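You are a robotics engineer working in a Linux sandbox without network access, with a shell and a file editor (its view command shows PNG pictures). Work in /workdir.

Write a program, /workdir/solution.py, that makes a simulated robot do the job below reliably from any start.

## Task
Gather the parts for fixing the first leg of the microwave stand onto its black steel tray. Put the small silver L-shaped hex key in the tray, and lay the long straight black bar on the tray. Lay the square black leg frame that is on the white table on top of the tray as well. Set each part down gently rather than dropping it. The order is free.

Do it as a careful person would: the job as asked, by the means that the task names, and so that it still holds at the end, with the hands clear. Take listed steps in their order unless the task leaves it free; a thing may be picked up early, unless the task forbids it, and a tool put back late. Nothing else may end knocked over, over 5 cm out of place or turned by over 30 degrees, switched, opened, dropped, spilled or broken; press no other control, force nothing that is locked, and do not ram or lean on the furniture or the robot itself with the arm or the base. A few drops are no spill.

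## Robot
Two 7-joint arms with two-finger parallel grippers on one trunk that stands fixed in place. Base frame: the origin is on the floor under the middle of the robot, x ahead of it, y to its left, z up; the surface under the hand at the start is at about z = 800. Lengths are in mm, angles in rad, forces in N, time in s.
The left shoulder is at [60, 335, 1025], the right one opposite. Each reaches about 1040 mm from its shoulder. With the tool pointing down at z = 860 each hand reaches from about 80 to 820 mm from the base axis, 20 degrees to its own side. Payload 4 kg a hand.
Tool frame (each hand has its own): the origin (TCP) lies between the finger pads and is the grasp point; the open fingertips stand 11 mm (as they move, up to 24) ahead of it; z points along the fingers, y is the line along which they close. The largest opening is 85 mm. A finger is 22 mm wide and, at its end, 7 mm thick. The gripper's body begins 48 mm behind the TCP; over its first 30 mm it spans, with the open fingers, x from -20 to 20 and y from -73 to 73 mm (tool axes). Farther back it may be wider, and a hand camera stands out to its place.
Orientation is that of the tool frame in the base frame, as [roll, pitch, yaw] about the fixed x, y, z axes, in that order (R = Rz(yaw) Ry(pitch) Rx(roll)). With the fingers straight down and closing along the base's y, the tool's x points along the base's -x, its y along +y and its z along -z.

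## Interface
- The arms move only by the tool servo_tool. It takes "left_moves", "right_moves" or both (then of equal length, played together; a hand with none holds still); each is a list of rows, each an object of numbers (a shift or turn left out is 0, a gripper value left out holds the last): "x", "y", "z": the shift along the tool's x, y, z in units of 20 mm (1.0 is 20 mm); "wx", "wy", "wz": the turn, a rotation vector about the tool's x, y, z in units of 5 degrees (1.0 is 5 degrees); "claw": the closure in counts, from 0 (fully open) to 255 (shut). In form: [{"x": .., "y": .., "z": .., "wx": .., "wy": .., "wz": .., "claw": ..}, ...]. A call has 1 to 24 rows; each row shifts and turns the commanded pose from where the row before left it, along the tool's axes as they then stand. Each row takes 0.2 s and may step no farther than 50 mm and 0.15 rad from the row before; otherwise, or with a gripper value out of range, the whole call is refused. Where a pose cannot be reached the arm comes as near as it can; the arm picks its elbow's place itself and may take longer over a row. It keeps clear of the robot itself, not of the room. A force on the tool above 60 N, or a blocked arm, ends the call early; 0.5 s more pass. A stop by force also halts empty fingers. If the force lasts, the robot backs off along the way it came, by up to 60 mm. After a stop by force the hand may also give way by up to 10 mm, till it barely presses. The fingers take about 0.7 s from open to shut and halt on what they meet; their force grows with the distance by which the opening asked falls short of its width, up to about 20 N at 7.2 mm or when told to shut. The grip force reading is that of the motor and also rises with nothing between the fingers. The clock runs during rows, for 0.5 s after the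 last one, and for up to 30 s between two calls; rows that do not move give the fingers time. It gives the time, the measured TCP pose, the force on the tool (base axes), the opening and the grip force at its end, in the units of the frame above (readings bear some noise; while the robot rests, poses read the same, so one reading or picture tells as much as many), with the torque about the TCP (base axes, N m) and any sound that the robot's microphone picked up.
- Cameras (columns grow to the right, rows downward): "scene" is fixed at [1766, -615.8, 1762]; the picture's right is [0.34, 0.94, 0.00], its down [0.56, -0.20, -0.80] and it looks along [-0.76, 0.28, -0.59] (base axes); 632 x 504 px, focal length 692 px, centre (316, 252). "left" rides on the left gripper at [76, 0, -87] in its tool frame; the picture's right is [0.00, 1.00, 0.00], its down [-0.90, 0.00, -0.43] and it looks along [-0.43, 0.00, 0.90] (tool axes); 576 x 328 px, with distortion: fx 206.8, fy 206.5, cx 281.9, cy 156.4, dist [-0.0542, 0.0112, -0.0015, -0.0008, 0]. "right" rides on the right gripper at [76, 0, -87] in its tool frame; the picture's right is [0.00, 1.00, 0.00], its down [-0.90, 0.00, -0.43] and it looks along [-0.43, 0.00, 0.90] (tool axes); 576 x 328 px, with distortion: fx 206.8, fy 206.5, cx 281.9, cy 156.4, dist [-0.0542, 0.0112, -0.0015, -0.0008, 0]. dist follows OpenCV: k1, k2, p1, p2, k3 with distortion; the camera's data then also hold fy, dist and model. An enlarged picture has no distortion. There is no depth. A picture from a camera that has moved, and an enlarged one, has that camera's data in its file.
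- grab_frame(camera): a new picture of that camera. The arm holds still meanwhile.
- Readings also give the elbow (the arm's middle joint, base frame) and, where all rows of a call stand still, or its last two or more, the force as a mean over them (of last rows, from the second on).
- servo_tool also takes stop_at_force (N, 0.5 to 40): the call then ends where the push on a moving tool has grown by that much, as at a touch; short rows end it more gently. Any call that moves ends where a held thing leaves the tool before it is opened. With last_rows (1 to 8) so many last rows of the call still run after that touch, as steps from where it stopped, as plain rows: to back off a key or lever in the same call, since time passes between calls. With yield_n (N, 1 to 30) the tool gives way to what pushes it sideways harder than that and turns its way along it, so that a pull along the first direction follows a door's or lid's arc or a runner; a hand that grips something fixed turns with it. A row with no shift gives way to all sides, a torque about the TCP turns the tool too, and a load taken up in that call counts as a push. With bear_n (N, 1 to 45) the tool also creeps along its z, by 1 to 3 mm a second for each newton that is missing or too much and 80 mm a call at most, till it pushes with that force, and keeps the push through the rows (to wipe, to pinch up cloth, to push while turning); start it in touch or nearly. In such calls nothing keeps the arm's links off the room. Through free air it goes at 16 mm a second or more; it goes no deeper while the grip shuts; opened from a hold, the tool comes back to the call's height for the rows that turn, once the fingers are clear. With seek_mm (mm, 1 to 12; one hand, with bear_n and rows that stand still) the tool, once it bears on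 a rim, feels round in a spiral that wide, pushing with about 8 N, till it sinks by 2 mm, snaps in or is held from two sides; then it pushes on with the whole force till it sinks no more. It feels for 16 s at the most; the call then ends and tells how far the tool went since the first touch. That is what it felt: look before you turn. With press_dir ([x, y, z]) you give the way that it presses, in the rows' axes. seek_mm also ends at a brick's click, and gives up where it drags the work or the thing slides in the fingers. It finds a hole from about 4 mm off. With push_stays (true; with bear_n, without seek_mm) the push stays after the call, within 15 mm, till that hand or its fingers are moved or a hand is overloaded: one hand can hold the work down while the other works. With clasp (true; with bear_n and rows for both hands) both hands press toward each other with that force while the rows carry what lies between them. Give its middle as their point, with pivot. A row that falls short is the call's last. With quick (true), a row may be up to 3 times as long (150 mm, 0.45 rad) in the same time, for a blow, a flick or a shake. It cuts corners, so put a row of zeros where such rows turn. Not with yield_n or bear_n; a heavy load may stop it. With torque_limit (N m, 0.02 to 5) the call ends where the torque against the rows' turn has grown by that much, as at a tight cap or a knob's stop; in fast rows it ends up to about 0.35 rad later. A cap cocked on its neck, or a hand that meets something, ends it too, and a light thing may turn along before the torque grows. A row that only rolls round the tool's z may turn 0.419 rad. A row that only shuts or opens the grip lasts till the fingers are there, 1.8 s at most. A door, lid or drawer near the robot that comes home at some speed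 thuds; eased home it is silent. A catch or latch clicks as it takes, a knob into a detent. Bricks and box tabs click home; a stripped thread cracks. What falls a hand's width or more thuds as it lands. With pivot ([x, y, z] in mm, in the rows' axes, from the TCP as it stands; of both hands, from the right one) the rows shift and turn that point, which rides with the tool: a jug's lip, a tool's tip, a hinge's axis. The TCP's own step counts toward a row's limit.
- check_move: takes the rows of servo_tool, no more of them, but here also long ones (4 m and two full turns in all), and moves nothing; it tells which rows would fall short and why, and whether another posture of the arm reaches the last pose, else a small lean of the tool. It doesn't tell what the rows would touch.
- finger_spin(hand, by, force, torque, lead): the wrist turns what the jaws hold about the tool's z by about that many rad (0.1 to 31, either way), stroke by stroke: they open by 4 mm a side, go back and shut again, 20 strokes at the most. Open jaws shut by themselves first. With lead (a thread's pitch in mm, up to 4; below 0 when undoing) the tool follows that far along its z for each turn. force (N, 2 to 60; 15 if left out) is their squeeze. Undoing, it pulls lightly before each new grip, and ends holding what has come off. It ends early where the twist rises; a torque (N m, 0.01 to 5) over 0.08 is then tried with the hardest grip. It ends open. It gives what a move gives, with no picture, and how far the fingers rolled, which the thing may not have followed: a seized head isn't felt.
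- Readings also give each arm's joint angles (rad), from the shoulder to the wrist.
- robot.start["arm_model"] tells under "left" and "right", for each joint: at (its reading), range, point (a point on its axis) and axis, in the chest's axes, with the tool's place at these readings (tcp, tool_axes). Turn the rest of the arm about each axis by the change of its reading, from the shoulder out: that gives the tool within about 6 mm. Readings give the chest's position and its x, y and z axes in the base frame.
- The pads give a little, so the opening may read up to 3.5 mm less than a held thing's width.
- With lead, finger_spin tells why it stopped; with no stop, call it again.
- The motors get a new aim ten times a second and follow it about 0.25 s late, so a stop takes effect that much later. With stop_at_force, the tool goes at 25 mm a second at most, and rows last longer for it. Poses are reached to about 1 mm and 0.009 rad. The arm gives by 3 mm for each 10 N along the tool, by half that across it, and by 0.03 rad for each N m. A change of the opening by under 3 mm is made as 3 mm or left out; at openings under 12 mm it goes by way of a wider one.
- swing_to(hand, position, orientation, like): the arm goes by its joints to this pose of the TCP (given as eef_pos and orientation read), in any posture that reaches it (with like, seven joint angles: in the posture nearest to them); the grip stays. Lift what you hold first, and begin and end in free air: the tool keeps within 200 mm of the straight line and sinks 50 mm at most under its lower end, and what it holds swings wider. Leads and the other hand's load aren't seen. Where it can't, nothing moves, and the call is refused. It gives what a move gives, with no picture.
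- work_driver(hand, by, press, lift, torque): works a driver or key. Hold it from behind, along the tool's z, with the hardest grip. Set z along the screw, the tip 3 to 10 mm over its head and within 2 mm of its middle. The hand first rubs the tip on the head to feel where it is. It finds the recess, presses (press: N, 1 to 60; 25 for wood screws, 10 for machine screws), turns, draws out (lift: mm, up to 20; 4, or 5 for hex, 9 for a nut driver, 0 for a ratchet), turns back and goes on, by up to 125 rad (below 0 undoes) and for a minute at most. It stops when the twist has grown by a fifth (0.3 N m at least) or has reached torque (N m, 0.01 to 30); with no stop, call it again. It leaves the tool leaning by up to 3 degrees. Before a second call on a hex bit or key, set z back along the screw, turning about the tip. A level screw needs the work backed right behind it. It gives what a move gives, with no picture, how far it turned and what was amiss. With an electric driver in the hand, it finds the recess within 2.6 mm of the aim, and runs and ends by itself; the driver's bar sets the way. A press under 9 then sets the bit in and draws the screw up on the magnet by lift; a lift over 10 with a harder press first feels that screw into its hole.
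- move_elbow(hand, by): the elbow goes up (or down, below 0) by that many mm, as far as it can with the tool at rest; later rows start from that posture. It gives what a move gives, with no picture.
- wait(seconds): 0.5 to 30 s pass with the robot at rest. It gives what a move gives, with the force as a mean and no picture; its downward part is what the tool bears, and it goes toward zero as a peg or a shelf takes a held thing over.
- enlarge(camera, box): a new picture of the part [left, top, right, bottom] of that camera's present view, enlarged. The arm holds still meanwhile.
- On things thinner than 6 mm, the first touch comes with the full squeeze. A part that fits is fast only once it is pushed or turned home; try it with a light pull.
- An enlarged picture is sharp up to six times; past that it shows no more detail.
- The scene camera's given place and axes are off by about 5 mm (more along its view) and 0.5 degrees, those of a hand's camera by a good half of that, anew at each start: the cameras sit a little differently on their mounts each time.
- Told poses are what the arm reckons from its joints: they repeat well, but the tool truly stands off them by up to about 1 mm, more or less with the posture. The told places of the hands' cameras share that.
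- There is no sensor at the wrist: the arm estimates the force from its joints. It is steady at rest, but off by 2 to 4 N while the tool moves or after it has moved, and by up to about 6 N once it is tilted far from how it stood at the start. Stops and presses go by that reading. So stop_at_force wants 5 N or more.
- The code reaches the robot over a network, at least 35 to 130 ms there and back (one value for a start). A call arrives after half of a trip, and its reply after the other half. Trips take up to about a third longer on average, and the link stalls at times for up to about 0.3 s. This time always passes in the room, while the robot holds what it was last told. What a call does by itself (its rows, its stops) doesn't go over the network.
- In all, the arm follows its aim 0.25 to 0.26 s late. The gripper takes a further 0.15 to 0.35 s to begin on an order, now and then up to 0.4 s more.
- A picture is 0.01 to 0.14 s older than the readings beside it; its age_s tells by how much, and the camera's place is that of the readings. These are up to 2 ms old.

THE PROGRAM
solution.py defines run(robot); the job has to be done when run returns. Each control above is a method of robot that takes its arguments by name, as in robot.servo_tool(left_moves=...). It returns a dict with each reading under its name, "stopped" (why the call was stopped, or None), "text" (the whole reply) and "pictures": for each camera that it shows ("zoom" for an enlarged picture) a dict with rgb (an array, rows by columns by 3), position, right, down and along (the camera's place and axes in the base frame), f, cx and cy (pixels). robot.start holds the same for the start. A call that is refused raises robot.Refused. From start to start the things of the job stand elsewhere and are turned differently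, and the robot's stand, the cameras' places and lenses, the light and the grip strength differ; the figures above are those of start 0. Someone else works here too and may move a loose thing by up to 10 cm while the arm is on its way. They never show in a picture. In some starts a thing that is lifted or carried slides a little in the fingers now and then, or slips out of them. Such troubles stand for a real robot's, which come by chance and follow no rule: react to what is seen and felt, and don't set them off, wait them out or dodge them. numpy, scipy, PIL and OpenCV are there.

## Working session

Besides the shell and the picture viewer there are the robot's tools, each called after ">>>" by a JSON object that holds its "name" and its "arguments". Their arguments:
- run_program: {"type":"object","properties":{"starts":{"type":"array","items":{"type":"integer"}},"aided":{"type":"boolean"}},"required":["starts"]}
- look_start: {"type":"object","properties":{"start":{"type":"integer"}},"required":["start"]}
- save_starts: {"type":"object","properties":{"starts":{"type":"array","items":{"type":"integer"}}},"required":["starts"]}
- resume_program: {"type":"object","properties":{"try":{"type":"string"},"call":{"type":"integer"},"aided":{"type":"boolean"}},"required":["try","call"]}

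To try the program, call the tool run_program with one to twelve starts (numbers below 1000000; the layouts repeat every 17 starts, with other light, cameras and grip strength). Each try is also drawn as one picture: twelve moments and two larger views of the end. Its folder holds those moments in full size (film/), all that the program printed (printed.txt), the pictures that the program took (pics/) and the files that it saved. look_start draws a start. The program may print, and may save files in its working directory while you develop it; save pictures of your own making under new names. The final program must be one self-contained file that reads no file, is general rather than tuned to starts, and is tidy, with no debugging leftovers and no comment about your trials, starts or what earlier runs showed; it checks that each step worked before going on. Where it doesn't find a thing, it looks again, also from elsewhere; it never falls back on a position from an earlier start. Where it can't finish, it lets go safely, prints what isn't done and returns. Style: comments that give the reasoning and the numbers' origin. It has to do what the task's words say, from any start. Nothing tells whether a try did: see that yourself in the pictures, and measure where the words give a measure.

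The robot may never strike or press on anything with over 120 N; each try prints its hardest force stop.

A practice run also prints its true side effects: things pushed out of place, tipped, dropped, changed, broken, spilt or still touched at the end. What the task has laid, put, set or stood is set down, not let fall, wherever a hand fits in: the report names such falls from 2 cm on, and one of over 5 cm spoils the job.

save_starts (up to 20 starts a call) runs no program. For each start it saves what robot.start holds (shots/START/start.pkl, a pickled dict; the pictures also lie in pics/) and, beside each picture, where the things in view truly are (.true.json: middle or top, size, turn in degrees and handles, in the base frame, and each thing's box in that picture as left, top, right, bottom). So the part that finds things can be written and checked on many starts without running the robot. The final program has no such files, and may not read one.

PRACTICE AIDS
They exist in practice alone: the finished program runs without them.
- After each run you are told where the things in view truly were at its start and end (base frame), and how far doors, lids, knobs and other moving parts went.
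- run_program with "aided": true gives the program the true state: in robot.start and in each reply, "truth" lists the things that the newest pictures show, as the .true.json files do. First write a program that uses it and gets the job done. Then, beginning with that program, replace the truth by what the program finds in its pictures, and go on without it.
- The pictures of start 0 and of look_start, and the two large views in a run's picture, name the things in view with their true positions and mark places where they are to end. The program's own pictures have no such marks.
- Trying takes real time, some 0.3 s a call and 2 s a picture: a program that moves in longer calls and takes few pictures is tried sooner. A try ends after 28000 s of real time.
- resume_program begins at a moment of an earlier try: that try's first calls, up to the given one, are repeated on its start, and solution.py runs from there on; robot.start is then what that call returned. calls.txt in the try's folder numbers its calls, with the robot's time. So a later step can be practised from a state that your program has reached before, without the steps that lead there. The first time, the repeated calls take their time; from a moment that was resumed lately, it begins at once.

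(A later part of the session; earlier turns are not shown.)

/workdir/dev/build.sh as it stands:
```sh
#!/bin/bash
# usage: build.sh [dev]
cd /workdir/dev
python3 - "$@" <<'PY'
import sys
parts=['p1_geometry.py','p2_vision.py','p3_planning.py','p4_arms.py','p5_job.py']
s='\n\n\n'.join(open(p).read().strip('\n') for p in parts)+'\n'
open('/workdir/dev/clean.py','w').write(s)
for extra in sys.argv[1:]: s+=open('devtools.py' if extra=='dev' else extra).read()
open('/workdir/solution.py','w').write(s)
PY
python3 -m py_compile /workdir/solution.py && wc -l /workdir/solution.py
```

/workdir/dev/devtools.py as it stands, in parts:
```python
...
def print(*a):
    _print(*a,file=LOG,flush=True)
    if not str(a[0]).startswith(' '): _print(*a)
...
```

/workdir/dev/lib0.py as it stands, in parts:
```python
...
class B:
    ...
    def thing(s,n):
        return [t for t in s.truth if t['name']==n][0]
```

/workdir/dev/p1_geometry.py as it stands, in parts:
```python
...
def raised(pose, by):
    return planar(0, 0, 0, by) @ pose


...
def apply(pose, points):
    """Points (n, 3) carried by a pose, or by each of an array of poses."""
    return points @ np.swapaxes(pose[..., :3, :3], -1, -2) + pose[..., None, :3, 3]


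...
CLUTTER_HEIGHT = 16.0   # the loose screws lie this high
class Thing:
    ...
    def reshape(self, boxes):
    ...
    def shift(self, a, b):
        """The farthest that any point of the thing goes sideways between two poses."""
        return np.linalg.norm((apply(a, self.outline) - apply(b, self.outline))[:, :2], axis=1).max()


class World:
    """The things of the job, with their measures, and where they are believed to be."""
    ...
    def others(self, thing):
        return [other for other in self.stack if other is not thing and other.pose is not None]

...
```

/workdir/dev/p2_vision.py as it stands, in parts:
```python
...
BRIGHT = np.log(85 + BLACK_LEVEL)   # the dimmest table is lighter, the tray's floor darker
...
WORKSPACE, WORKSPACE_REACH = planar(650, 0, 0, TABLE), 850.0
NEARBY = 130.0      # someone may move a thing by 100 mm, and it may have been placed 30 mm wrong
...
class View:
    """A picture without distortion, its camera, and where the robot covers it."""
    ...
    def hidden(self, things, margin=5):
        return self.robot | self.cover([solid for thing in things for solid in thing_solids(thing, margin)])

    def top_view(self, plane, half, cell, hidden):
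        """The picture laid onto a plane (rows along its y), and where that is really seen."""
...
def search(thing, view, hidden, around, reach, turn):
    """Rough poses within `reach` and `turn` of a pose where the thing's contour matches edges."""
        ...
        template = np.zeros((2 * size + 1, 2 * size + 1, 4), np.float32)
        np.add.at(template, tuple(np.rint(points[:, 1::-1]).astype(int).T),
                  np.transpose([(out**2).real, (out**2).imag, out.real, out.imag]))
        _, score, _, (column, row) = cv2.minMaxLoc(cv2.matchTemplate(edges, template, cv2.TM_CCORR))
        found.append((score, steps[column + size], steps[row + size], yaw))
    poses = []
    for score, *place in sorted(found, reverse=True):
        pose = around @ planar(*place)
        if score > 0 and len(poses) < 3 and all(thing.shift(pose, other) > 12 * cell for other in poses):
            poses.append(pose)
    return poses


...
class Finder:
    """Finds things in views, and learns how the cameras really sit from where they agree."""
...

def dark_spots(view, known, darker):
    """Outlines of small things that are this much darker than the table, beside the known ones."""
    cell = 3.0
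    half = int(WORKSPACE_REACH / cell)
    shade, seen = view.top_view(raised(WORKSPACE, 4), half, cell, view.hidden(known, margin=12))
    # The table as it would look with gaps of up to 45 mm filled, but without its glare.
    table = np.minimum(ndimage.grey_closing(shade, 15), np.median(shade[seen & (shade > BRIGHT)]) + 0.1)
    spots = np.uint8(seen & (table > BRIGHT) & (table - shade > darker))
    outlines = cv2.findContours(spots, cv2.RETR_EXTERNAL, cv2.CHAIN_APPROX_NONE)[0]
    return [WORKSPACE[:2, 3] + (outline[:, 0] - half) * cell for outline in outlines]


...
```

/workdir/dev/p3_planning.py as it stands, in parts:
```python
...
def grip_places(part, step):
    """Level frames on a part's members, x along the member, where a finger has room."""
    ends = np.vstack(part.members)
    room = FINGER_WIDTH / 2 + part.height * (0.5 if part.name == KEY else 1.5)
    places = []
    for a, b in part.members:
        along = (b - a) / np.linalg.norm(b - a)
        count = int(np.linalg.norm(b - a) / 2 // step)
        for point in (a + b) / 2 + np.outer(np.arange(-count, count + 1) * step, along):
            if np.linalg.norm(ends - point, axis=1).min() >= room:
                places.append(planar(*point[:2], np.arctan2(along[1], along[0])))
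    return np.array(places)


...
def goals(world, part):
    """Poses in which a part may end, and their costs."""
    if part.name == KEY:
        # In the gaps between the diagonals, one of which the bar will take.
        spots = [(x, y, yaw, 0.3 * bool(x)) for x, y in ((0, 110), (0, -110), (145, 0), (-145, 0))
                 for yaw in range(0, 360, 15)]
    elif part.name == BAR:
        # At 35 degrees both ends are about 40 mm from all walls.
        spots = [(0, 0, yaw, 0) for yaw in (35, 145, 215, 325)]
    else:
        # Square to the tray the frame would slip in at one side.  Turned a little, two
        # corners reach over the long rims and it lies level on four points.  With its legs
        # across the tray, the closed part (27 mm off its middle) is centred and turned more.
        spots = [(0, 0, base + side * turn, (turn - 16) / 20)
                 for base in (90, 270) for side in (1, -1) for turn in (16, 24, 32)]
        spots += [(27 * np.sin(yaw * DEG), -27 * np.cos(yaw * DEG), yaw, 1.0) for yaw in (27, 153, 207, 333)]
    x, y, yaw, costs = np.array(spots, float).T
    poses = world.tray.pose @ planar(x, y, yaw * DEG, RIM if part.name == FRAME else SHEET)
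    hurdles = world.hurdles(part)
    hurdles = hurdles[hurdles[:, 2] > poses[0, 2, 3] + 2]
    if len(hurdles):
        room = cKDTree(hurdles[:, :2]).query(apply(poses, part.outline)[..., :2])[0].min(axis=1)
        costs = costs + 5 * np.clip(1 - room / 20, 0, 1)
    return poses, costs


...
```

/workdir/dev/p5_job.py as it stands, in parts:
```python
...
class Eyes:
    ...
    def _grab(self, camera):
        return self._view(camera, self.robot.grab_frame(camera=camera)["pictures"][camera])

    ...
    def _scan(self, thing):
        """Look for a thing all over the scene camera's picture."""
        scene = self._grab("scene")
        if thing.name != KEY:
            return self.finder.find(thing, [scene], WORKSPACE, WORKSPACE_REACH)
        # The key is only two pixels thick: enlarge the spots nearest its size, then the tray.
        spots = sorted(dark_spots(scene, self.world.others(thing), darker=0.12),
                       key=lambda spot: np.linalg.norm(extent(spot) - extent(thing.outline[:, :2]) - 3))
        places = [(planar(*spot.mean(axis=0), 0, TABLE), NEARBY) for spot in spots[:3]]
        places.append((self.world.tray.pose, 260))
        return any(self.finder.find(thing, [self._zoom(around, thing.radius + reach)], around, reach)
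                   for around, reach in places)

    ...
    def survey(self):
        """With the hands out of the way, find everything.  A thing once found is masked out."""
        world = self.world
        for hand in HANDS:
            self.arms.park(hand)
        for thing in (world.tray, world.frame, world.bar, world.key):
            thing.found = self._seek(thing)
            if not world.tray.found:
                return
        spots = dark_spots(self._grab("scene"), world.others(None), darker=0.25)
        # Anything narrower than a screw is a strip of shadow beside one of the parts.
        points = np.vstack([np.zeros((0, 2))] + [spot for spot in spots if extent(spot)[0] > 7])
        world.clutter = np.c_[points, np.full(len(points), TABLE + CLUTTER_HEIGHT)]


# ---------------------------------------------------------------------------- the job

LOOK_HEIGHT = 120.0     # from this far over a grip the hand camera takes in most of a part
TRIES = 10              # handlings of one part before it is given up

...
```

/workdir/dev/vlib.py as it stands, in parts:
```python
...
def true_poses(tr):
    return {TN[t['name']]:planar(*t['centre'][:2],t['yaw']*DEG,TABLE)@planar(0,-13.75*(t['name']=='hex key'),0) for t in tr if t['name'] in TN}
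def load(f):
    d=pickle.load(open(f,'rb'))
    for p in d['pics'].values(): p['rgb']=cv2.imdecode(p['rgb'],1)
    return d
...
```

View /workdir/pics/a.png

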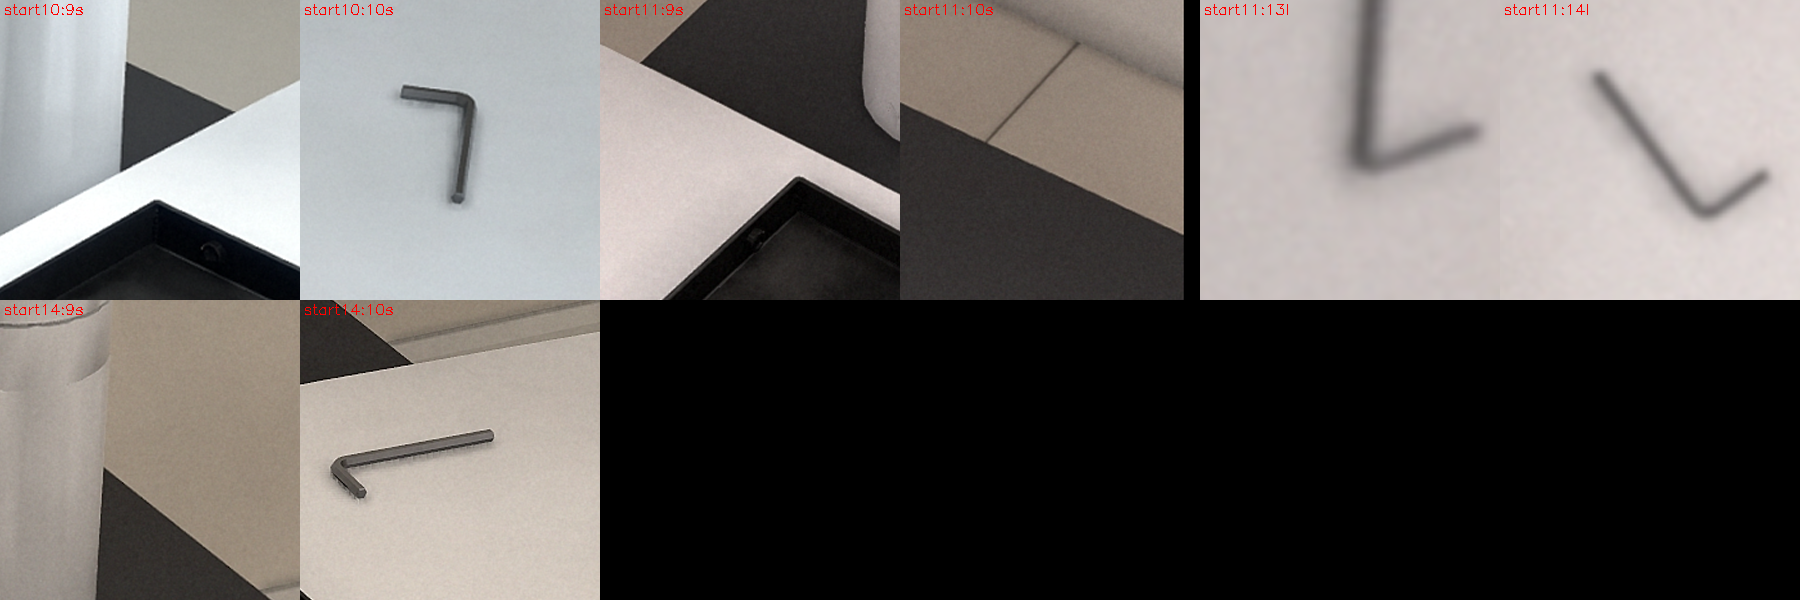

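View /workdir/runs/011_start11/film.png

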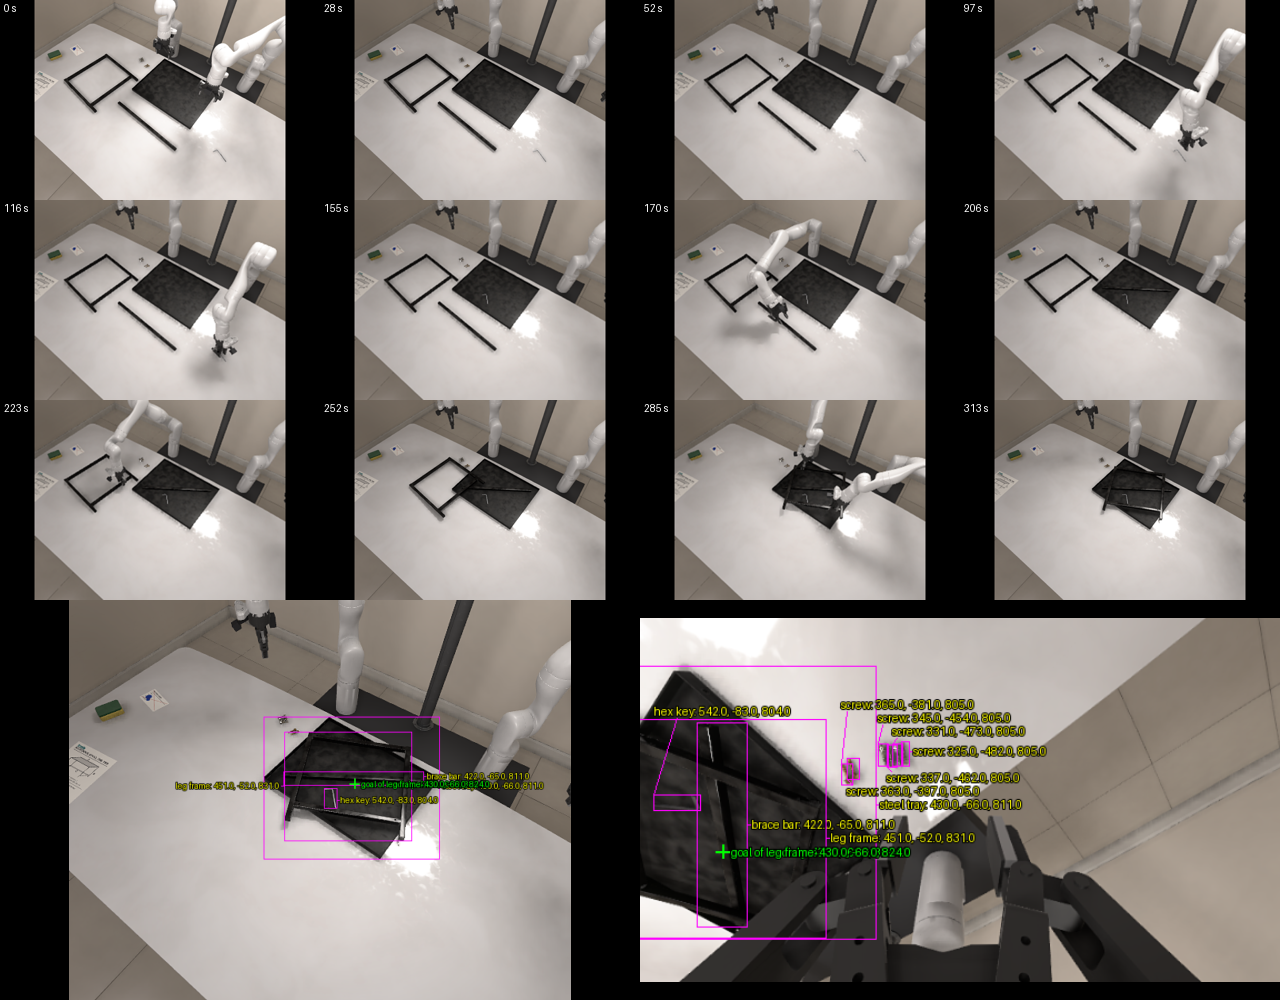

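```bash
cd /workdir && python3 -c "
import cv2
im=cv2.imread('start0/pics/000_scene.png'); cv2.imwrite('pics/a.png',cv2.resize(im,None,fx=2.2,fy=2.2,interpolation=cv2.INTER_CUBIC))"; ls runs/011_start11/pics | head -20; cat runs/011_start11/pics/$(ls runs/011_start11/pics | grep scene.json | sed -n 2p)
```

```text
000_left.json
000_left.png
000_right.json
000_right.png
000_scene.json
000_scene.png
005_zoom.json
005_zoom.png
006_zoom.json
006_zoom.png
007_zoom.json
007_zoom.png
008_scene.json
008_scene.png
009_zoom.json
009_zoom.png
010_zoom.json
010_zoom.png
011_zoom.json
011_zoom.png
{"position": [1141.1, 291.6, 1879.8], "right": [-0.5861, 0.8102, 0.0], "down": [0.6714, 0.4857, -0.5598], "along": [-0.4535, -0.3281, -0.8287], "f": 450.9, "cx": 316.0, "cy": 252.0, "age_s": 0.028}
```

View /workdir/pics/a.png

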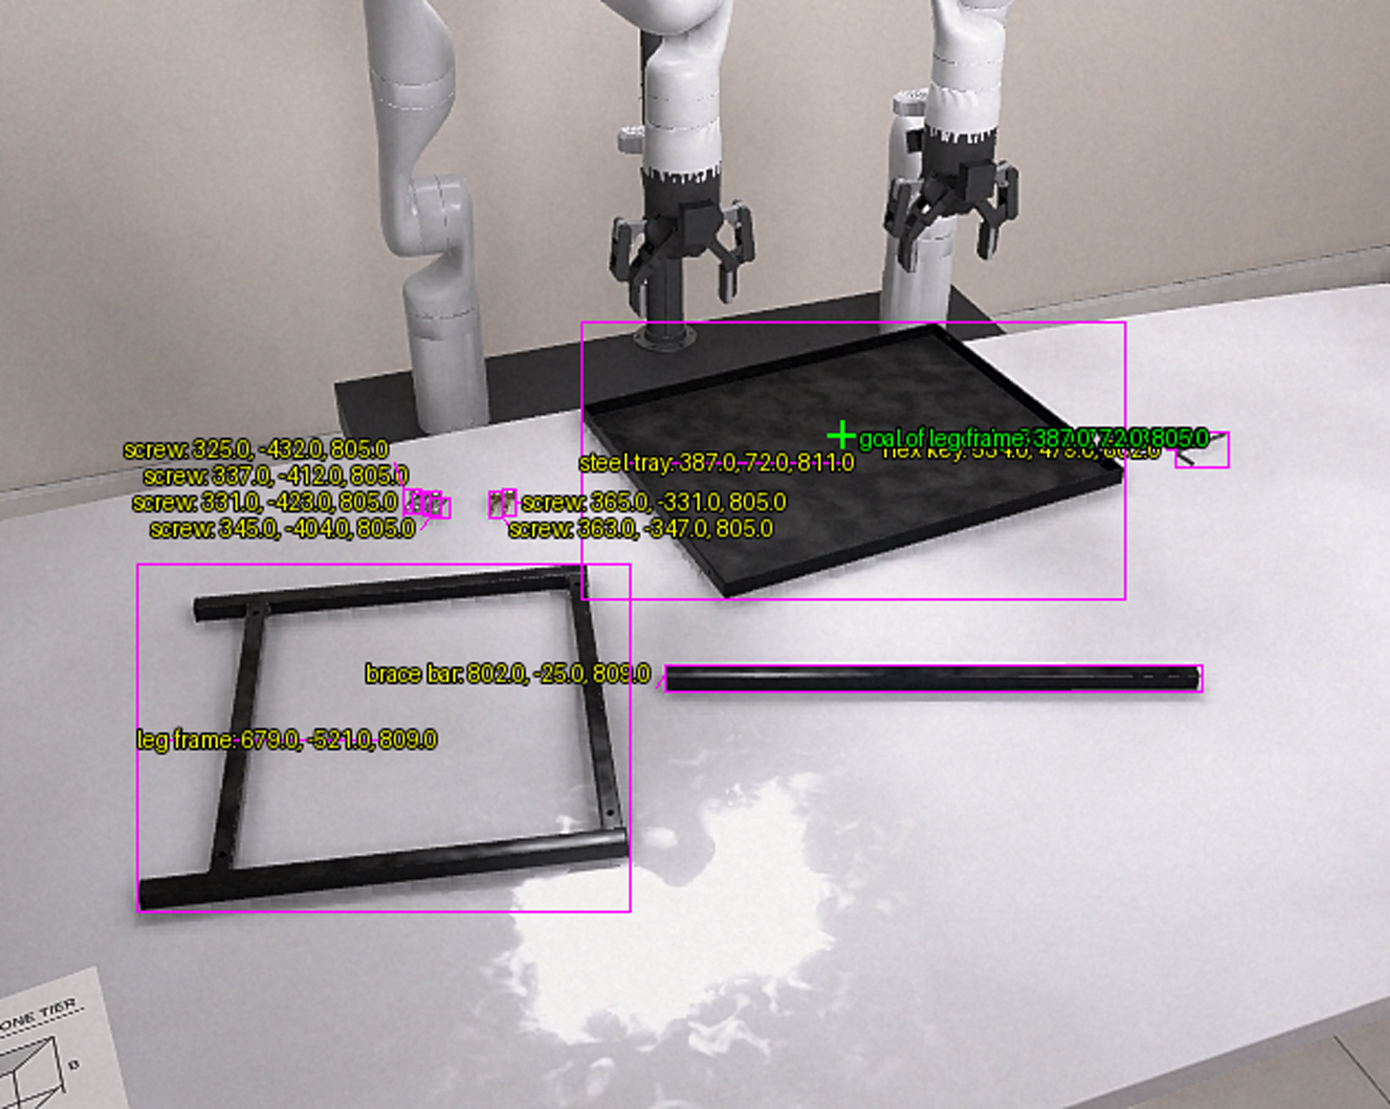

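```bash
cd /workdir/dev && cat > t_key.py <<'EOF'
exec(open('/workdir/dev/vlib.py').read())
for s in sys.argv[1:]:
    d=pickle.load(open(f'/workdir/shots/{s}/start.pkl','rb'))
    T=true_poses(json.load(open(f'/workdir/shots/{int(s)%17}/pics/000_scene.true.json'))['things'])
    w=World(); F=Finder(w); F.mounts[:],F.covariance,P=pickle.load(open(f'/workdir/cache/{s}.pkl','rb'))
    for n in P: getattr(w,n).pose=P[n]
    v=View('scene',d['pictures']['scene'],d,F.mounts); t0=time.time(); o=[]
    for asp in w.key.aspects[:2]:
        w.key.reshape(asp)
        ps=search(w.key,v,v.hidden(w.others(w.key)),WORKSPACE,850,np.pi)
        o.append(['KEY' if np.linalg.norm(p[:2,3]-T['key'][:2,3])<60 else p[:2,3].round().tolist() for p in ps])
    print(s,o,'%.0fs'%(time.time()-t0),flush=True)
EOF
(OMP_NUM_THREADS=1 python3 t_key.py $(seq 0 16) > /tmp/a.txt 2>&1 & OMP_NUM_THREADS=1 python3 t_key.py $(seq 101 117) > /tmp/b.txt 2>&1; wait); cat /tmp/a.txt /tmp/b.txt
```

```text
0 [['KEY', 'KEY', 'KEY'], ['KEY', 'KEY', 'KEY']] 17s
1 [['KEY', 'KEY', [180.0, -341.0]], ['KEY', 'KEY', [180.0, -341.0]]] 17s
2 [['KEY', 'KEY', [-63.0, -19.0]], ['KEY', 'KEY', [-61.0, -19.0]]] 16s
3 [['KEY', [916.0, -801.0], [952.0, -776.0]], [[384.0, 624.0], [916.0, -801.0], [916.0, -803.0]]] 15s
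4 [[[1451.0, -8.0], [1451.0, -10.0], 'KEY'], [[1451.0, -8.0], [1449.0, -10.0], 'KEY']] 16s
5 [['KEY', 'KEY', [-184.0, -85.0]], ['KEY', 'KEY', 'KEY']] 15s
6 [['KEY', 'KEY', [-28.0, 327.0]], ['KEY', 'KEY', 'KEY']] 14s
7 [['KEY', 'KEY', [174.0, -300.0]], ['KEY', 'KEY', [174.0, -291.0]]] 16s
8 [['KEY', 'KEY', 'KEY'], ['KEY', 'KEY', [348.0, 431.0]]] 17s
9 [['KEY', 'KEY', 'KEY'], ['KEY', 'KEY', 'KEY']] 15s
10 [['KEY', 'KEY', [-72.0, -15.0]], ['KEY', 'KEY', [-93.0, 0.0]]] 16s
11 [['KEY', 'KEY', [-188.0, -56.0]], ['KEY', 'KEY', [-178.0, -54.0]]] 16s
12 [['KEY', 'KEY', [427.0, 370.0]], ['KEY', 'KEY', 'KEY']] 17s
13 [['KEY', 'KEY', [866.0, -807.0]], ['KEY', 'KEY', 'KEY']] 15s
14 [['KEY', [-140.0, 10.0], [-109.0, -2.0]], [[-103.0, -4.0], [-136.0, 8.0], 'KEY']] 15s
15 [['KEY', 'KEY', [521.0, 516.0]], [[523.0, 516.0], 'KEY', 'KEY']] 15s
16 [['KEY', 'KEY', [-72.0, -15.0]], ['KEY', 'KEY', [-78.0, -10.0]]] 15s
101 [['KEY', 'KEY', [226.0, -254.0]], ['KEY', 'KEY', [226.0, -270.0]]] 17s
102 [['KEY', 'KEY', [174.0, -352.0]], ['KEY', 'KEY', 'KEY']] 17s
103 [['KEY', [182.0, -345.0], [182.0, -354.0]], [[182.0, -341.0], [182.0, -339.0], 'KEY']] 15s
104 [['KEY', 'KEY', [174.0, -329.0]], ['KEY', 'KEY', 'KEY']] 14s
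105 [['KEY', 'KEY', 'KEY'], ['KEY', 'KEY', 'KEY']] 15s
106 [['KEY', 'KEY', [-105.0, -12.0]], ['KEY', 'KEY', [-105.0, -12.0]]] 16s
107 [['KEY', 'KEY', [962.0, -849.0]], ['KEY', 'KEY', [654.0, 370.0]]] 15s
108 [['KEY', 'KEY', 'KEY'], ['KEY', 'KEY', 'KEY']] 16s
109 [['KEY', 'KEY', [1291.0, -300.0]], ['KEY', 'KEY', 'KEY']] 16s
110 [['KEY', 'KEY', [-124.0, 17.0]], ['KEY', 'KEY', [-130.0, 21.0]]] 15s
111 [['KEY', [224.0, 154.0], [224.0, 158.0]], [[224.0, 152.0], [224.0, 162.0], 'KEY']] 16s
112 [[[132.0, 352.0], [132.0, 345.0], 'KEY'], [[132.0, 347.0], [132.0, 352.0], [95.0, 393.0]]] 16s
113 [['KEY', 'KEY', 'KEY'], ['KEY', 'KEY', 'KEY']] 17s
114 [[[1484.0, -272.0], 'KEY', [1476.0, -272.0]], [[1482.0, -272.0], [1476.0, -272.0], 'KEY']] 15s
115 [['KEY', 'KEY', 'KEY'], ['KEY', 'KEY', 'KEY']] 15s
116 [[[1259.0, 285.0], [1259.0, 293.0], [1262.0, 518.0]], [[1259.0, 285.0], [1259.0, 293.0], [1262.0, 520.0]]] 15s
117 [['KEY', 'KEY', [1216.0, -578.0]], ['KEY', 'KEY', 'KEY']] 15s
```

```bash
cd /workdir/dev && python3 - <<'EOF'
s=open('p2_vision.py').read()
s=s.replace("all(thing.shift(pose, other) > 12 * cell for other in poses)","all(thing.shift(pose, other) > reach / 6 for other in poses)")
s=s[:s.index('def dark_spots')]+'''def small_things(view, known):
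    """Points round the small dark things on the table, such as screws, that are not among the known."""
    cell = 3.0
    half = int(WORKSPACE_REACH / cell)
    shade, seen = view.top_view(raised(WORKSPACE, 4), half, cell, view.hidden(known, margin=12))
    # The table as it would look with gaps of up to 45 mm filled, but without its glare.
    table = np.minimum(ndimage.grey_closing(shade, 15), np.median(shade[seen]) + 0.1)
    # What is narrower than 3 cells is a strip of shadow beside one of the parts.
    spots = ndimage.binary_opening(seen & (table > BRIGHT) & (table - shade > 0.25), np.ones((3, 3)))
    rows, columns = np.nonzero(spots & ~ndimage.binary_erosion(spots))
    return apply(raised(WORKSPACE, CLUTTER_HEIGHT), np.c_[columns - half, rows - half, 0 * rows] * cell)
'''
open('p2_vision.py','w').write(s)
s=open('p5_job.py').read()
a=s.index("        # The key is only two pixels thick"); b=s.index("        places.append(")
s=s[:a]+'''        # The key is only two pixels thick there: enlarge the likeliest places, then the tray.
        likely = search(thing, scene, scene.hidden(self.world.others(thing)), WORKSPACE, WORKSPACE_REACH, np.pi)
        places = [(pose, NEARBY) for pose in likely]
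'''+s[b:]
a=s.index("        spots = dark_spots("); b=s.index("\n\n\n# ---------------------------------------------------------------------------- the job")
s=s[:a]+'''        world.clutter = small_things(self._grab("scene"), world.others(None))'''+s[b:]
open('p5_job.py','w').write(s)
s=open('p3_planning.py').read()
s=s.replace("(turn - 16) / 20)","(turn - 12) / 20)").replace("for turn in (16, 24, 32)","for turn in (12, 22, 32)")
open('p3_planning.py','w').write(s)
EOF
cat > t_blob.py <<'EOF'
exec(open('/workdir/dev/vlib.py').read())
SCR={0:(365,-331),1:(365,-331),2:(365,-281),3:(365,-281),4:(315,-281),5:(415,-331),6:(315,-331),7:(365,-331),8:(315,-381),9:(415,-331),10:(315,-381),11:(365,-381),12:(365,-381),13:(315,-281),14:(365,-431),15:(315,-381),16:(415,-331)}
for s in sys.argv[1:]:
    d=pickle.load(open(f'/workdir/shots/{s}/start.pkl','rb'))
    w=World(); F=Finder(w); F.mounts[:],F.covariance,P=pickle.load(open(f'/workdir/cache/{s}.pkl','rb'))
    for n in P: getattr(w,n).pose=P[n]
    w.key.pose=true_poses(json.load(open(f'/workdir/shots/{int(s)%17}/pics/000_scene.true.json'))['things'])['key']
    v=View('scene',d['pictures']['scene'],d,F.mounts)
    c=small_things(v,w.others(None))[:,:2]
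    S=np.array(SCR[int(s)%17])+np.array(((0,0),(-2,-16),(-20,-73),(-28,-82),(-34,-92),(-40,-102)))
    D=np.linalg.norm(c[:,None]-S,axis=2); false=c[(D.min(1)>45)&(c[:,0]>255)&(c[:,0]<1100)&(abs(c[:,1])<740)]
    print(s,D.min(0).round(),len(false),false[::15][:4].round().tolist())
EOF
python3 t_blob.py $(seq 0 16) $(seq 101 117); ./build.sh dev
```

```text
0 [ 2.  6.  1. 11. 14.  5.] 0 []
1 [1. 7. 7. 4. 8. 7.] 0 []
2 [2. 1. 4. 1. 4. 4.] 0 []
3 [ 1.  5.  3.  7. 14.  2.] 0 []
4 [2. 1. 6. 3. 1. 1.] 0 []
5 [ 3.  7.  5.  7.  7. 10.] 0 []
6 [ 2.  4.  4.  6. 11.  1.] 0 []
7 [2. 7. 1. 8. 7. 4.] 0 []
8 [2. 1. 4. 1. 8. 0.] 0 []
9 [ 6.  5.  2.  6. 13.  5.] 0 []
10 [2. 2. 2. 5. 1. 3.] 0 []
11 [0. 5. 5. 6. 4. 5.] 0 []
12 [ 4.  2.  2. 11. 12.  3.] 0 []
13 [307. 305. 291. 285. 282. 279.] 0 []
14 [1. 6. 4. 4. 5. 5.] 0 []
15 [2. 2. 2. 2. 1. 3.] 0 []
16 [3. 1. 3. 5. 9. 8.] 0 []
101 [4. 4. 1. 6. 5. 5.] 0 []
102 [2. 8. 7. 2. 6. 1.] 0 []
103 [ 3.  4.  2. 11.  7.  2.] 0 []
104 [2. 3. 4. 4. 1. 2.] 0 []
105 [3. 2. 1. 7. 8. 1.] 17 [[269.0, 459.0], [272.0, 468.0]]
106 [ 1.  4. 14.  6.  7.  3.] 0 []
107 [5. 3. 1. 2. 2. 1.] 0 []
108 [2. 4. 1. 4. 0. 1.] 0 []
109 [4. 5. 1. 8. 5. 6.] 0 []
110 [1. 5. 8. 1. 1. 4.] 0 []
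111 [4. 5. 2. 5. 6. 3.] 0 []
112 [188. 185. 174. 169. 167. 166.] 0 []
113 [ 3.  5.  2. 10. 17.  9.] 0 []
114 [0. 4. 5. 6. 2. 3.] 0 []
115 [5. 6. 2. 7. 4. 1.] 0 []
116 [1. 7. 3. 6. 3. 6.] 0 []
117 [1. 4. 2. 6. 3. 3.] 0 []
1217 /workdir/solution.py
```

>>> {"name": "run_program", "arguments": {"starts": [15,16,2040,2041,2042,2043,2044,2045,2046,2047,2048,2049]}}

```text
start 15: the program ran to its end; ended at 279 s after 154 calls; force stops 0; side effects: none; picture: runs/012_start15/film.png
truly, at the start (base frame, mm): hex key middle [534.0, 463.0, 802.0], turned 67.0 degrees; steel tray middle [394.0, 15.0, 811.0], turned 90.0 degrees; brace bar middle [911.0, 6.0, 809.0], turned 139.0 degrees; leg frame middle [703.0, -543.0, 809.0], turned -165.0 degrees; screw middle [315.0, -381.0, 805.0], turned -116.0 degrees; screw middle [313.0, -397.0, 805.0], turned -116.0 degrees; screw middle [295.0, -454.0, 805.0], turned 56.0 degrees; screw middle [287.0, -462.0, 805.0], turned -121.0 degrees; screw middle [281.0, -473.0, 805.0], turned 59.0 degrees; screw middle [275.0, -482.0, 805.0], turned -123.0 degrees
truly, at the end (base frame, mm): hex key middle [484.0, 24.0, 804.0], turned 60.0 degrees; steel tray middle [394.0, 15.0, 811.0], turned 90.0 degrees; brace bar middle [392.0, 16.0, 811.0], turned 125.0 degrees; leg frame middle [393.0, 17.0, 831.0], turned 168.0 degrees; screw middle [275.0, -482.0, 805.0], turned -123.0 degrees; screw middle [281.0, -473.0, 805.0], turned 59.0 degrees; screw middle [287.0, -462.0, 805.0], turned -121.0 degrees; screw middle [295.0, -454.0, 805.0], turned 56.0 degrees; screw middle [313.0, -397.0, 805.0], turned -116.0 degrees; screw middle [315.0, -381.0, 805.0], turned -116.0 degrees
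The hex key lies on the tray.
The bar lies on the tray.
The leg frame lies on the tray.

start 16: the program ran to its end; ended at 284 s after 153 calls; force stops 0; side effects: none; picture: runs/012_start16/film.png
truly, at the start (base frame, mm): hex key middle [632.0, 406.0, 802.0], turned -87.0 degrees; steel tray middle [467.0, 81.0, 811.0], turned 87.0 degrees; brace bar middle [913.0, 231.0, 809.0], turned -54.0 degrees; leg frame middle [839.0, -503.0, 809.0], turned 90.0 degrees; screw middle [415.0, -331.0, 805.0], turned -116.0 degrees; screw middle [413.0, -347.0, 805.0], turned -116.0 degrees; screw middle [395.0, -404.0, 805.0], turned 56.0 degrees; screw middle [387.0, -413.0, 805.0], turned -121.0 degrees; screw middle [381.0, -423.0, 805.0], turned 59.0 degrees; screw middle [375.0, -433.0, 805.0], turned -123.0 degrees
truly, at the end (base frame, mm): hex key middle [370.0, 91.0, 804.0], turned -93.0 degrees; steel tray middle [467.0, 81.0, 811.0], turned 87.0 degrees; brace bar middle [460.0, 78.0, 811.0], turned -58.0 degrees; leg frame middle [482.0, 66.0, 831.0], turned 60.0 degrees; screw middle [375.0, -433.0, 805.0], turned -123.0 degrees; screw middle [381.0, -423.0, 805.0], turned 59.0 degrees; screw middle [387.0, -413.0, 805.0], turned -121.0 degrees; screw middle [395.0, -404.0, 805.0], turned 56.0 degrees; screw middle [413.0, -347.0, 805.0], turned -116.0 degrees; screw middle [415.0, -331.0, 805.0], turned -116.0 degrees
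The hex key lies on the tray.
The bar lies on the tray.
The leg frame lies on the tray.

start 2040: the program ran to its end; ended at 244 s after 127 calls; force stops 0; side effects: none; picture: runs/012_start2040/film.png
truly, at the start (base frame, mm): hex key middle [534.0, 479.0, 802.0], turned -80.0 degrees; steel tray middle [387.0, 72.0, 811.0], turned 95.0 degrees; brace bar middle [802.0, -25.0, 809.0], turned 70.0 degrees; leg frame middle [679.0, -521.0, 809.0], turned -11.0 degrees; screw middle [365.0, -331.0, 805.0], turned -116.0 degrees; screw middle [363.0, -347.0, 805.0], turned -116.0 degrees; screw middle [345.0, -404.0, 805.0], turned 56.0 degrees; screw middle [325.0, -433.0, 805.0], turned -123.0 degrees
truly, at the end (base frame, mm): hex key middle [509.0, 81.0, 804.0], turned -85.0 degrees; steel tray middle [387.0, 72.0, 811.0], turned 95.0 degrees; brace bar middle [386.0, 72.0, 811.0], turned 130.0 degrees; leg frame middle [390.0, 74.0, 831.0], turned -7.0 degrees; screw middle [325.0, -433.0, 805.0], turned -123.0 degrees; screw middle [331.0, -423.0, 805.0], turned 59.0 degrees; screw middle [337.0, -413.0, 805.0], turned -121.0 degrees; screw middle [345.0, -404.0, 805.0], turned 56.0 degrees; screw middle [363.0, -347.0, 805.0], turned -116.0 degrees; screw middle [365.0, -331.0, 805.0], turned -116.0 degrees
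The hex key lies on the tray.
The bar lies on the tray.
The leg frame lies on the tray.

start 2041: the program ran to its end; ended at 282 s after 154 calls; force stops 0; side effects: none; picture: runs/012_start2041/film.png
truly, at the start (base frame, mm): hex key middle [602.0, 490.0, 802.0], turned 64.0 degrees; steel tray middle [411.0, 65.0, 811.0], turned -169.0 degrees; brace bar middle [892.0, 1.0, 809.0], turned 125.0 degrees; leg frame middle [703.0, -543.0, 809.0], turned 93.0 degrees; screw middle [365.0, -331.0, 805.0], turned -116.0 degrees; screw middle [363.0, -347.0, 805.0], turned -116.0 degrees; screw middle [345.0, -404.0, 805.0], turned 56.0 degrees; screw middle [337.0, -412.0, 805.0], turned -121.0 degrees; screw middle [331.0, -423.0, 805.0], turned 59.0 degrees; screw middle [325.0, -432.0, 805.0], turned -123.0 degrees
truly, at the end (base frame, mm): hex key middle [374.0, 179.0, 804.0], turned 71.0 degrees; steel tray middle [411.0, 65.0, 811.0], turned -169.0 degrees; brace bar middle [407.0, 64.0, 811.0], turned 156.0 degrees; leg frame middle [423.0, 47.0, 831.0], turned 37.0 degrees; screw middle [325.0, -432.0, 805.0], turned -123.0 degrees; screw middle [331.0, -423.0, 805.0], turned 59.0 degrees; screw middle [337.0, -412.0, 805.0], turned -121.0 degrees; screw middle [345.0, -404.0, 805.0], turned 56.0 degrees; screw middle [363.0, -347.0, 805.0], turned -116.0 degrees; screw middle [365.0, -331.0, 805.0], turned -116.0 degrees
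The hex key lies on the tray.
The bar lies on the tray.
The leg frame lies on the tray.

start 2042: the program ran to its end; ended at 281 s after 152 calls; force stops 0; side effects: none; picture: runs/012_start2042/film.png
truly, at the start (base frame, mm): hex key middle [336.0, 591.0, 802.0], turned -80.0 degrees; steel tray middle [392.0, 131.0, 811.0], turned -172.0 degrees; brace bar middle [819.0, 293.0, 809.0], turned 70.0 degrees; leg frame middle [664.0, -421.0, 809.0], turned 24.0 degrees; screw middle [365.0, -281.0, 805.0], turned -116.0 degrees; screw middle [363.0, -297.0, 805.0], turned -116.0 degrees; screw middle [345.0, -354.0, 805.0], turned 56.0 degrees; screw middle [337.0, -362.0, 805.0], turned -121.0 degrees; screw middle [331.0, -373.0, 805.0], turned 59.0 degrees; screw middle [325.0, -382.0, 805.0], turned -123.0 degrees
truly, at the end (base frame, mm): hex key middle [387.0, 234.0, 804.0], turned -98.0 degrees; steel tray middle [392.0, 131.0, 811.0], turned -172.0 degrees; brace bar middle [390.0, 131.0, 811.0], turned 43.0 degrees; leg frame middle [378.0, 108.0, 831.0], turned -20.0 degrees; screw middle [325.0, -382.0, 805.0], turned -123.0 degrees; screw middle [331.0, -373.0, 805.0], turned 59.0 degrees; screw middle [337.0, -362.0, 805.0], turned -121.0 degrees; screw middle [345.0, -354.0, 805.0], turned 56.0 degrees; screw middle [363.0, -297.0, 805.0], turned -116.0 degrees; screw middle [365.0, -281.0, 805.0], turned -116.0 degrees
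The hex key lies on the tray.
The bar lies on the tray.
The leg frame lies on the tray.

start 2043: the program ran to its end; ended at 246 s after 126 calls; force stops 0; side effects: none; picture: runs/012_start2043/film.png
truly, at the start (base frame, mm): hex key middle [389.0, 574.0, 802.0], turned 56.0 degrees; steel tray middle [421.0, 290.0, 811.0], turned -180.0 degrees; brace bar middle [934.0, 73.0, 809.0], turned 129.0 degrees; leg frame middle [606.0, -450.0, 809.0], turned -180.0 degrees; screw middle [365.0, -281.0, 805.0], turned -116.0 degrees; screw middle [363.0, -297.0, 805.0], turned -116.0 degrees; screw middle [345.0, -354.0, 805.0], turned 56.0 degrees; screw middle [337.0, -363.0, 805.0], turned -121.0 degrees; screw middle [331.0, -373.0, 805.0], turned 59.0 degrees; screw middle [325.0, -383.0, 805.0], turned -123.0 degrees
truly, at the end (base frame, mm): hex key middle [407.0, 186.0, 804.0], turned 60.0 degrees; steel tray middle [421.0, 290.0, 811.0], turned -180.0 degrees; brace bar middle [420.0, 292.0, 811.0], turned 145.0 degrees; leg frame middle [420.0, 293.0, 831.0], turned 122.0 degrees; screw middle [325.0, -383.0, 805.0], turned -123.0 degrees; screw middle [331.0, -373.0, 805.0], turned 59.0 degrees; screw middle [337.0, -363.0, 805.0], turned -121.0 degrees; screw middle [345.0, -354.0, 805.0], turned 56.0 degrees; screw middle [363.0, -297.0, 805.0], turned -116.0 degrees; screw middle [365.0, -281.0, 805.0], turned -116.0 degrees
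The leg frame slipped out of the fingers.
The hex key lies on the tray.
The bar lies on the tray.
The leg frame lies on the tray.

start 2044: the program ran to its end; ended at 239 s after 127 calls; force stops 0; side effects: none; picture: runs/012_start2044/film.png
truly, at the start (base frame, mm): hex key middle [259.0, 454.0, 802.0], turned -53.0 degrees; steel tray middle [394.0, 115.0, 811.0], turned 90.0 degrees; brace bar middle [768.0, 296.0, 809.0], turned 69.0 degrees; leg frame middle [799.0, -439.0, 809.0], turned 159.0 degrees; screw middle [315.0, -281.0, 805.0], turned -116.0 degrees; screw middle [313.0, -297.0, 805.0], turned -116.0 degrees; screw middle [295.0, -354.0, 805.0], turned 56.0 degrees; screw middle [287.0, -363.0, 805.0], turned -121.0 degrees
truly, at the end (base frame, mm): hex key middle [297.0, 120.0, 804.0], turned -59.0 degrees; steel tray middle [394.0, 115.0, 811.0], turned 90.0 degrees; brace bar middle [392.0, 112.0, 811.0], turned 56.0 degrees; leg frame middle [393.0, 115.0, 831.0], turned 168.0 degrees; screw middle [275.0, -383.0, 805.0], turned -123.0 degrees; screw middle [281.0, -373.0, 805.0], turned 59.0 degrees; screw middle [287.0, -363.0, 805.0], turned -121.0 degrees; screw middle [295.0, -354.0, 805.0], turned 56.0 degrees; screw middle [313.0, -297.0, 805.0], turned -116.0 degrees; screw middle [315.0, -281.0, 805.0], turned -116.0 degrees
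The hex key lies on the tray.
The bar lies on the tray.
The leg frame lies on the tray.

start 2045: the program ran to its end; ended at 296 s after 149 calls; force stops 1, the hardest at 60 N; side effects: none; picture: runs/012_start2045/film.png
truly, at the start (base frame, mm): hex key middle [706.0, 379.0, 802.0], turned 160.0 degrees; steel tray middle [494.0, 65.0, 811.0], turned 90.0 degrees; brace bar middle [943.0, 24.0, 809.0], turned -140.0 degrees; leg frame middle [880.0, -428.0, 809.0], turned -91.0 degrees; screw middle [415.0, -331.0, 805.0], turned -116.0 degrees; screw middle [413.0, -347.0, 805.0], turned -116.0 degrees; screw middle [395.0, -404.0, 805.0], turned 56.0 degrees; screw middle [387.0, -412.0, 805.0], turned -121.0 degrees; screw middle [381.0, -422.0, 805.0], turned 59.0 degrees; screw middle [375.0, -432.0, 805.0], turned -123.0 degrees
truly, at the end (base frame, mm): hex key middle [604.0, 53.0, 804.0], turned -180.0 degrees; steel tray middle [494.0, 65.0, 811.0], turned 90.0 degrees; brace bar middle [493.0, 66.0, 811.0], turned -124.0 degrees; leg frame middle [469.0, 76.0, 831.0], turned -117.0 degrees; screw middle [375.0, -432.0, 805.0], turned -123.0 degrees; screw middle [381.0, -422.0, 805.0], turned 59.0 degrees; screw middle [387.0, -412.0, 805.0], turned -121.0 degrees; screw middle [395.0, -404.0, 805.0], turned 56.0 degrees; screw middle [413.0, -347.0, 805.0], turned -116.0 degrees; screw middle [415.0, -331.0, 805.0], turned -116.0 degrees
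The hex key lies on the tray.
The bar lies on the tray.
The leg frame lies on the tray.

start 2046: the program ran to its end; ended at 234 s after 126 calls; force stops 0; side effects: none; picture: runs/012_start2046/film.png
truly, at the start (base frame, mm): hex key middle [497.0, 534.0, 802.0], turned 26.0 degrees; steel tray middle [374.0, 104.0, 811.0], turned 3.0 degrees; brace bar middle [712.0, 116.0, 809.0], turned -87.0 degrees; leg frame middle [717.0, -491.0, 809.0], turned 15.0 degrees
truly, at the end (base frame, mm): hex key middle [358.0, 221.0, 804.0], turned 34.0 degrees; steel tray middle [374.0, 104.0, 811.0], turned 3.0 degrees; brace bar middle [372.0, 103.0, 811.0], turned -141.0 degrees; leg frame middle [361.0, 83.0, 831.0], turned -24.0 degrees; screw middle [275.0, -433.0, 805.0], turned -123.0 degrees; screw middle [281.0, -423.0, 805.0], turned 59.0 degrees; screw middle [287.0, -413.0, 805.0], turned -121.0 degrees; screw middle [295.0, -404.0, 805.0], turned 56.0 degrees; screw middle [313.0, -347.0, 805.0], turned -116.0 degrees; screw middle [315.0, -331.0, 805.0], turned -116.0 degrees
The hex key lies on the tray.
The bar lies on the tray.
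The leg frame lies on the tray.

start 2047: the program ran to its end; ended at 262 s after 127 calls; force stops 0; side effects: none; picture: runs/012_start2047/film.png
truly, at the start (base frame, mm): hex key middle [551.0, 520.0, 802.0], turned -28.0 degrees; steel tray middle [425.0, 52.0, 811.0], turned -96.0 degrees; brace bar middle [711.0, 191.0, 809.0], turned -96.0 degrees; leg frame middle [635.0, -667.0, 809.0], turned -89.0 degrees; screw middle [365.0, -331.0, 805.0], turned -116.0 degrees; screw middle [363.0, -347.0, 805.0], turned -116.0 degrees; screw middle [345.0, -404.0, 805.0], turned 56.0 degrees; screw middle [337.0, -412.0, 805.0], turned -121.0 degrees; screw middle [331.0, -423.0, 805.0], turned 59.0 degrees; screw middle [325.0, -432.0, 805.0], turned -123.0 degrees
truly, at the end (base frame, mm): hex key middle [315.0, 79.0, 804.0], turned -22.0 degrees; steel tray middle [425.0, 52.0, 811.0], turned -96.0 degrees; brace bar middle [425.0, 52.0, 811.0], turned -62.0 degrees; leg frame middle [422.0, 56.0, 831.0], turned -29.0 degrees; screw middle [325.0, -432.0, 805.0], turned -123.0 degrees; screw middle [331.0, -423.0, 805.0], turned 59.0 degrees; screw middle [337.0, -412.0, 805.0], turned -121.0 degrees; screw middle [345.0, -404.0, 805.0], turned 56.0 degrees; screw middle [363.0, -347.0, 805.0], turned -116.0 degrees; screw middle [365.0, -331.0, 805.0], turned -116.0 degrees
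The hex key lies on the tray.
The bar lies on the tray.
The leg frame lies on the tray.

start 2048: the program ran to its end; ended at 239 s after 123 calls; force stops 0; side effects: none; picture: runs/012_start2048/film.png
truly, at the start (base frame, mm): hex key middle [400.0, 405.0, 802.0], turned 125.0 degrees; steel tray middle [360.0, -3.0, 811.0], turned -12.0 degrees; brace bar middle [861.0, 13.0, 809.0], turned -56.0 degrees; leg frame middle [608.0, -533.0, 809.0], turned 4.0 degrees; screw middle [315.0, -381.0, 805.0], turned -116.0 degrees; screw middle [313.0, -397.0, 805.0], turned -116.0 degrees; screw middle [295.0, -454.0, 805.0], turned 56.0 degrees; screw middle [287.0, -462.0, 805.0], turned -121.0 degrees; screw middle [281.0, -473.0, 805.0], turned 59.0 degrees; screw middle [275.0, -482.0, 805.0], turned -123.0 degrees
truly, at the end (base frame, mm): hex key middle [327.0, -118.0, 804.0], turned 122.0 degrees; steel tray middle [360.0, -3.0, 811.0], turned -12.0 degrees; brace bar middle [355.0, 0.0, 811.0], turned -157.0 degrees; leg frame middle [364.0, -25.0, 831.0], turned 15.0 degrees; screw middle [275.0, -482.0, 805.0], turned -123.0 degrees; screw middle [281.0, -473.0, 805.0], turned 59.0 degrees; screw middle [287.0, -462.0, 805.0], turned -121.0 degrees; screw middle [295.0, -454.0, 805.0], turned 56.0 degrees; screw middle [313.0, -397.0, 805.0], turned -116.0 degrees; screw middle [315.0, -381.0, 805.0], turned -116.0 degrees
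The hex key slipped out of the fingers.
The hex key lies on the tray.
The bar lies on the tray.
The leg frame lies on the tray.

start 2049: the program ran to its end; ended at 248 s after 128 calls; force stops 0; side effects: none; picture: runs/012_start2049/film.png
truly, at the start (base frame, mm): hex key middle [387.0, 384.0, 802.0], turned -21.0 degrees; steel tray middle [494.0, 65.0, 811.0], turned 90.0 degrees; brace bar middle [947.0, 128.0, 809.0], turned 131.0 degrees; leg frame middle [690.0, -426.0, 809.0], turned 90.0 degrees; screw middle [415.0, -331.0, 805.0], turned -116.0 degrees; screw middle [413.0, -347.0, 805.0], turned -116.0 degrees; screw middle [395.0, -404.0, 805.0], turned 56.0 degrees; screw middle [387.0, -412.0, 805.0], turned -121.0 degrees; screw middle [381.0, -422.0, 805.0], turned 59.0 degrees; screw middle [375.0, -432.0, 805.0], turned -123.0 degrees
truly, at the end (base frame, mm): hex key middle [383.0, 76.0, 804.0], turned -14.0 degrees; steel tray middle [494.0, 65.0, 811.0], turned 90.0 degrees; brace bar middle [492.0, 64.0, 811.0], turned 125.0 degrees; leg frame middle [493.0, 66.0, 831.0], turned 32.0 degrees; screw middle [375.0, -432.0, 805.0], turned -123.0 degrees; screw middle [381.0, -422.0, 805.0], turned 59.0 degrees; screw middle [387.0, -412.0, 805.0], turned -121.0 degrees; screw middle [395.0, -404.0, 805.0], turned 56.0 degrees; screw middle [413.0, -347.0, 805.0], turned -116.0 degrees; screw middle [415.0, -331.0, 805.0], turned -116.0 degrees
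The hex key lies on the tray.
The bar lies on the tray.
The leg frame lies on the tray.
```

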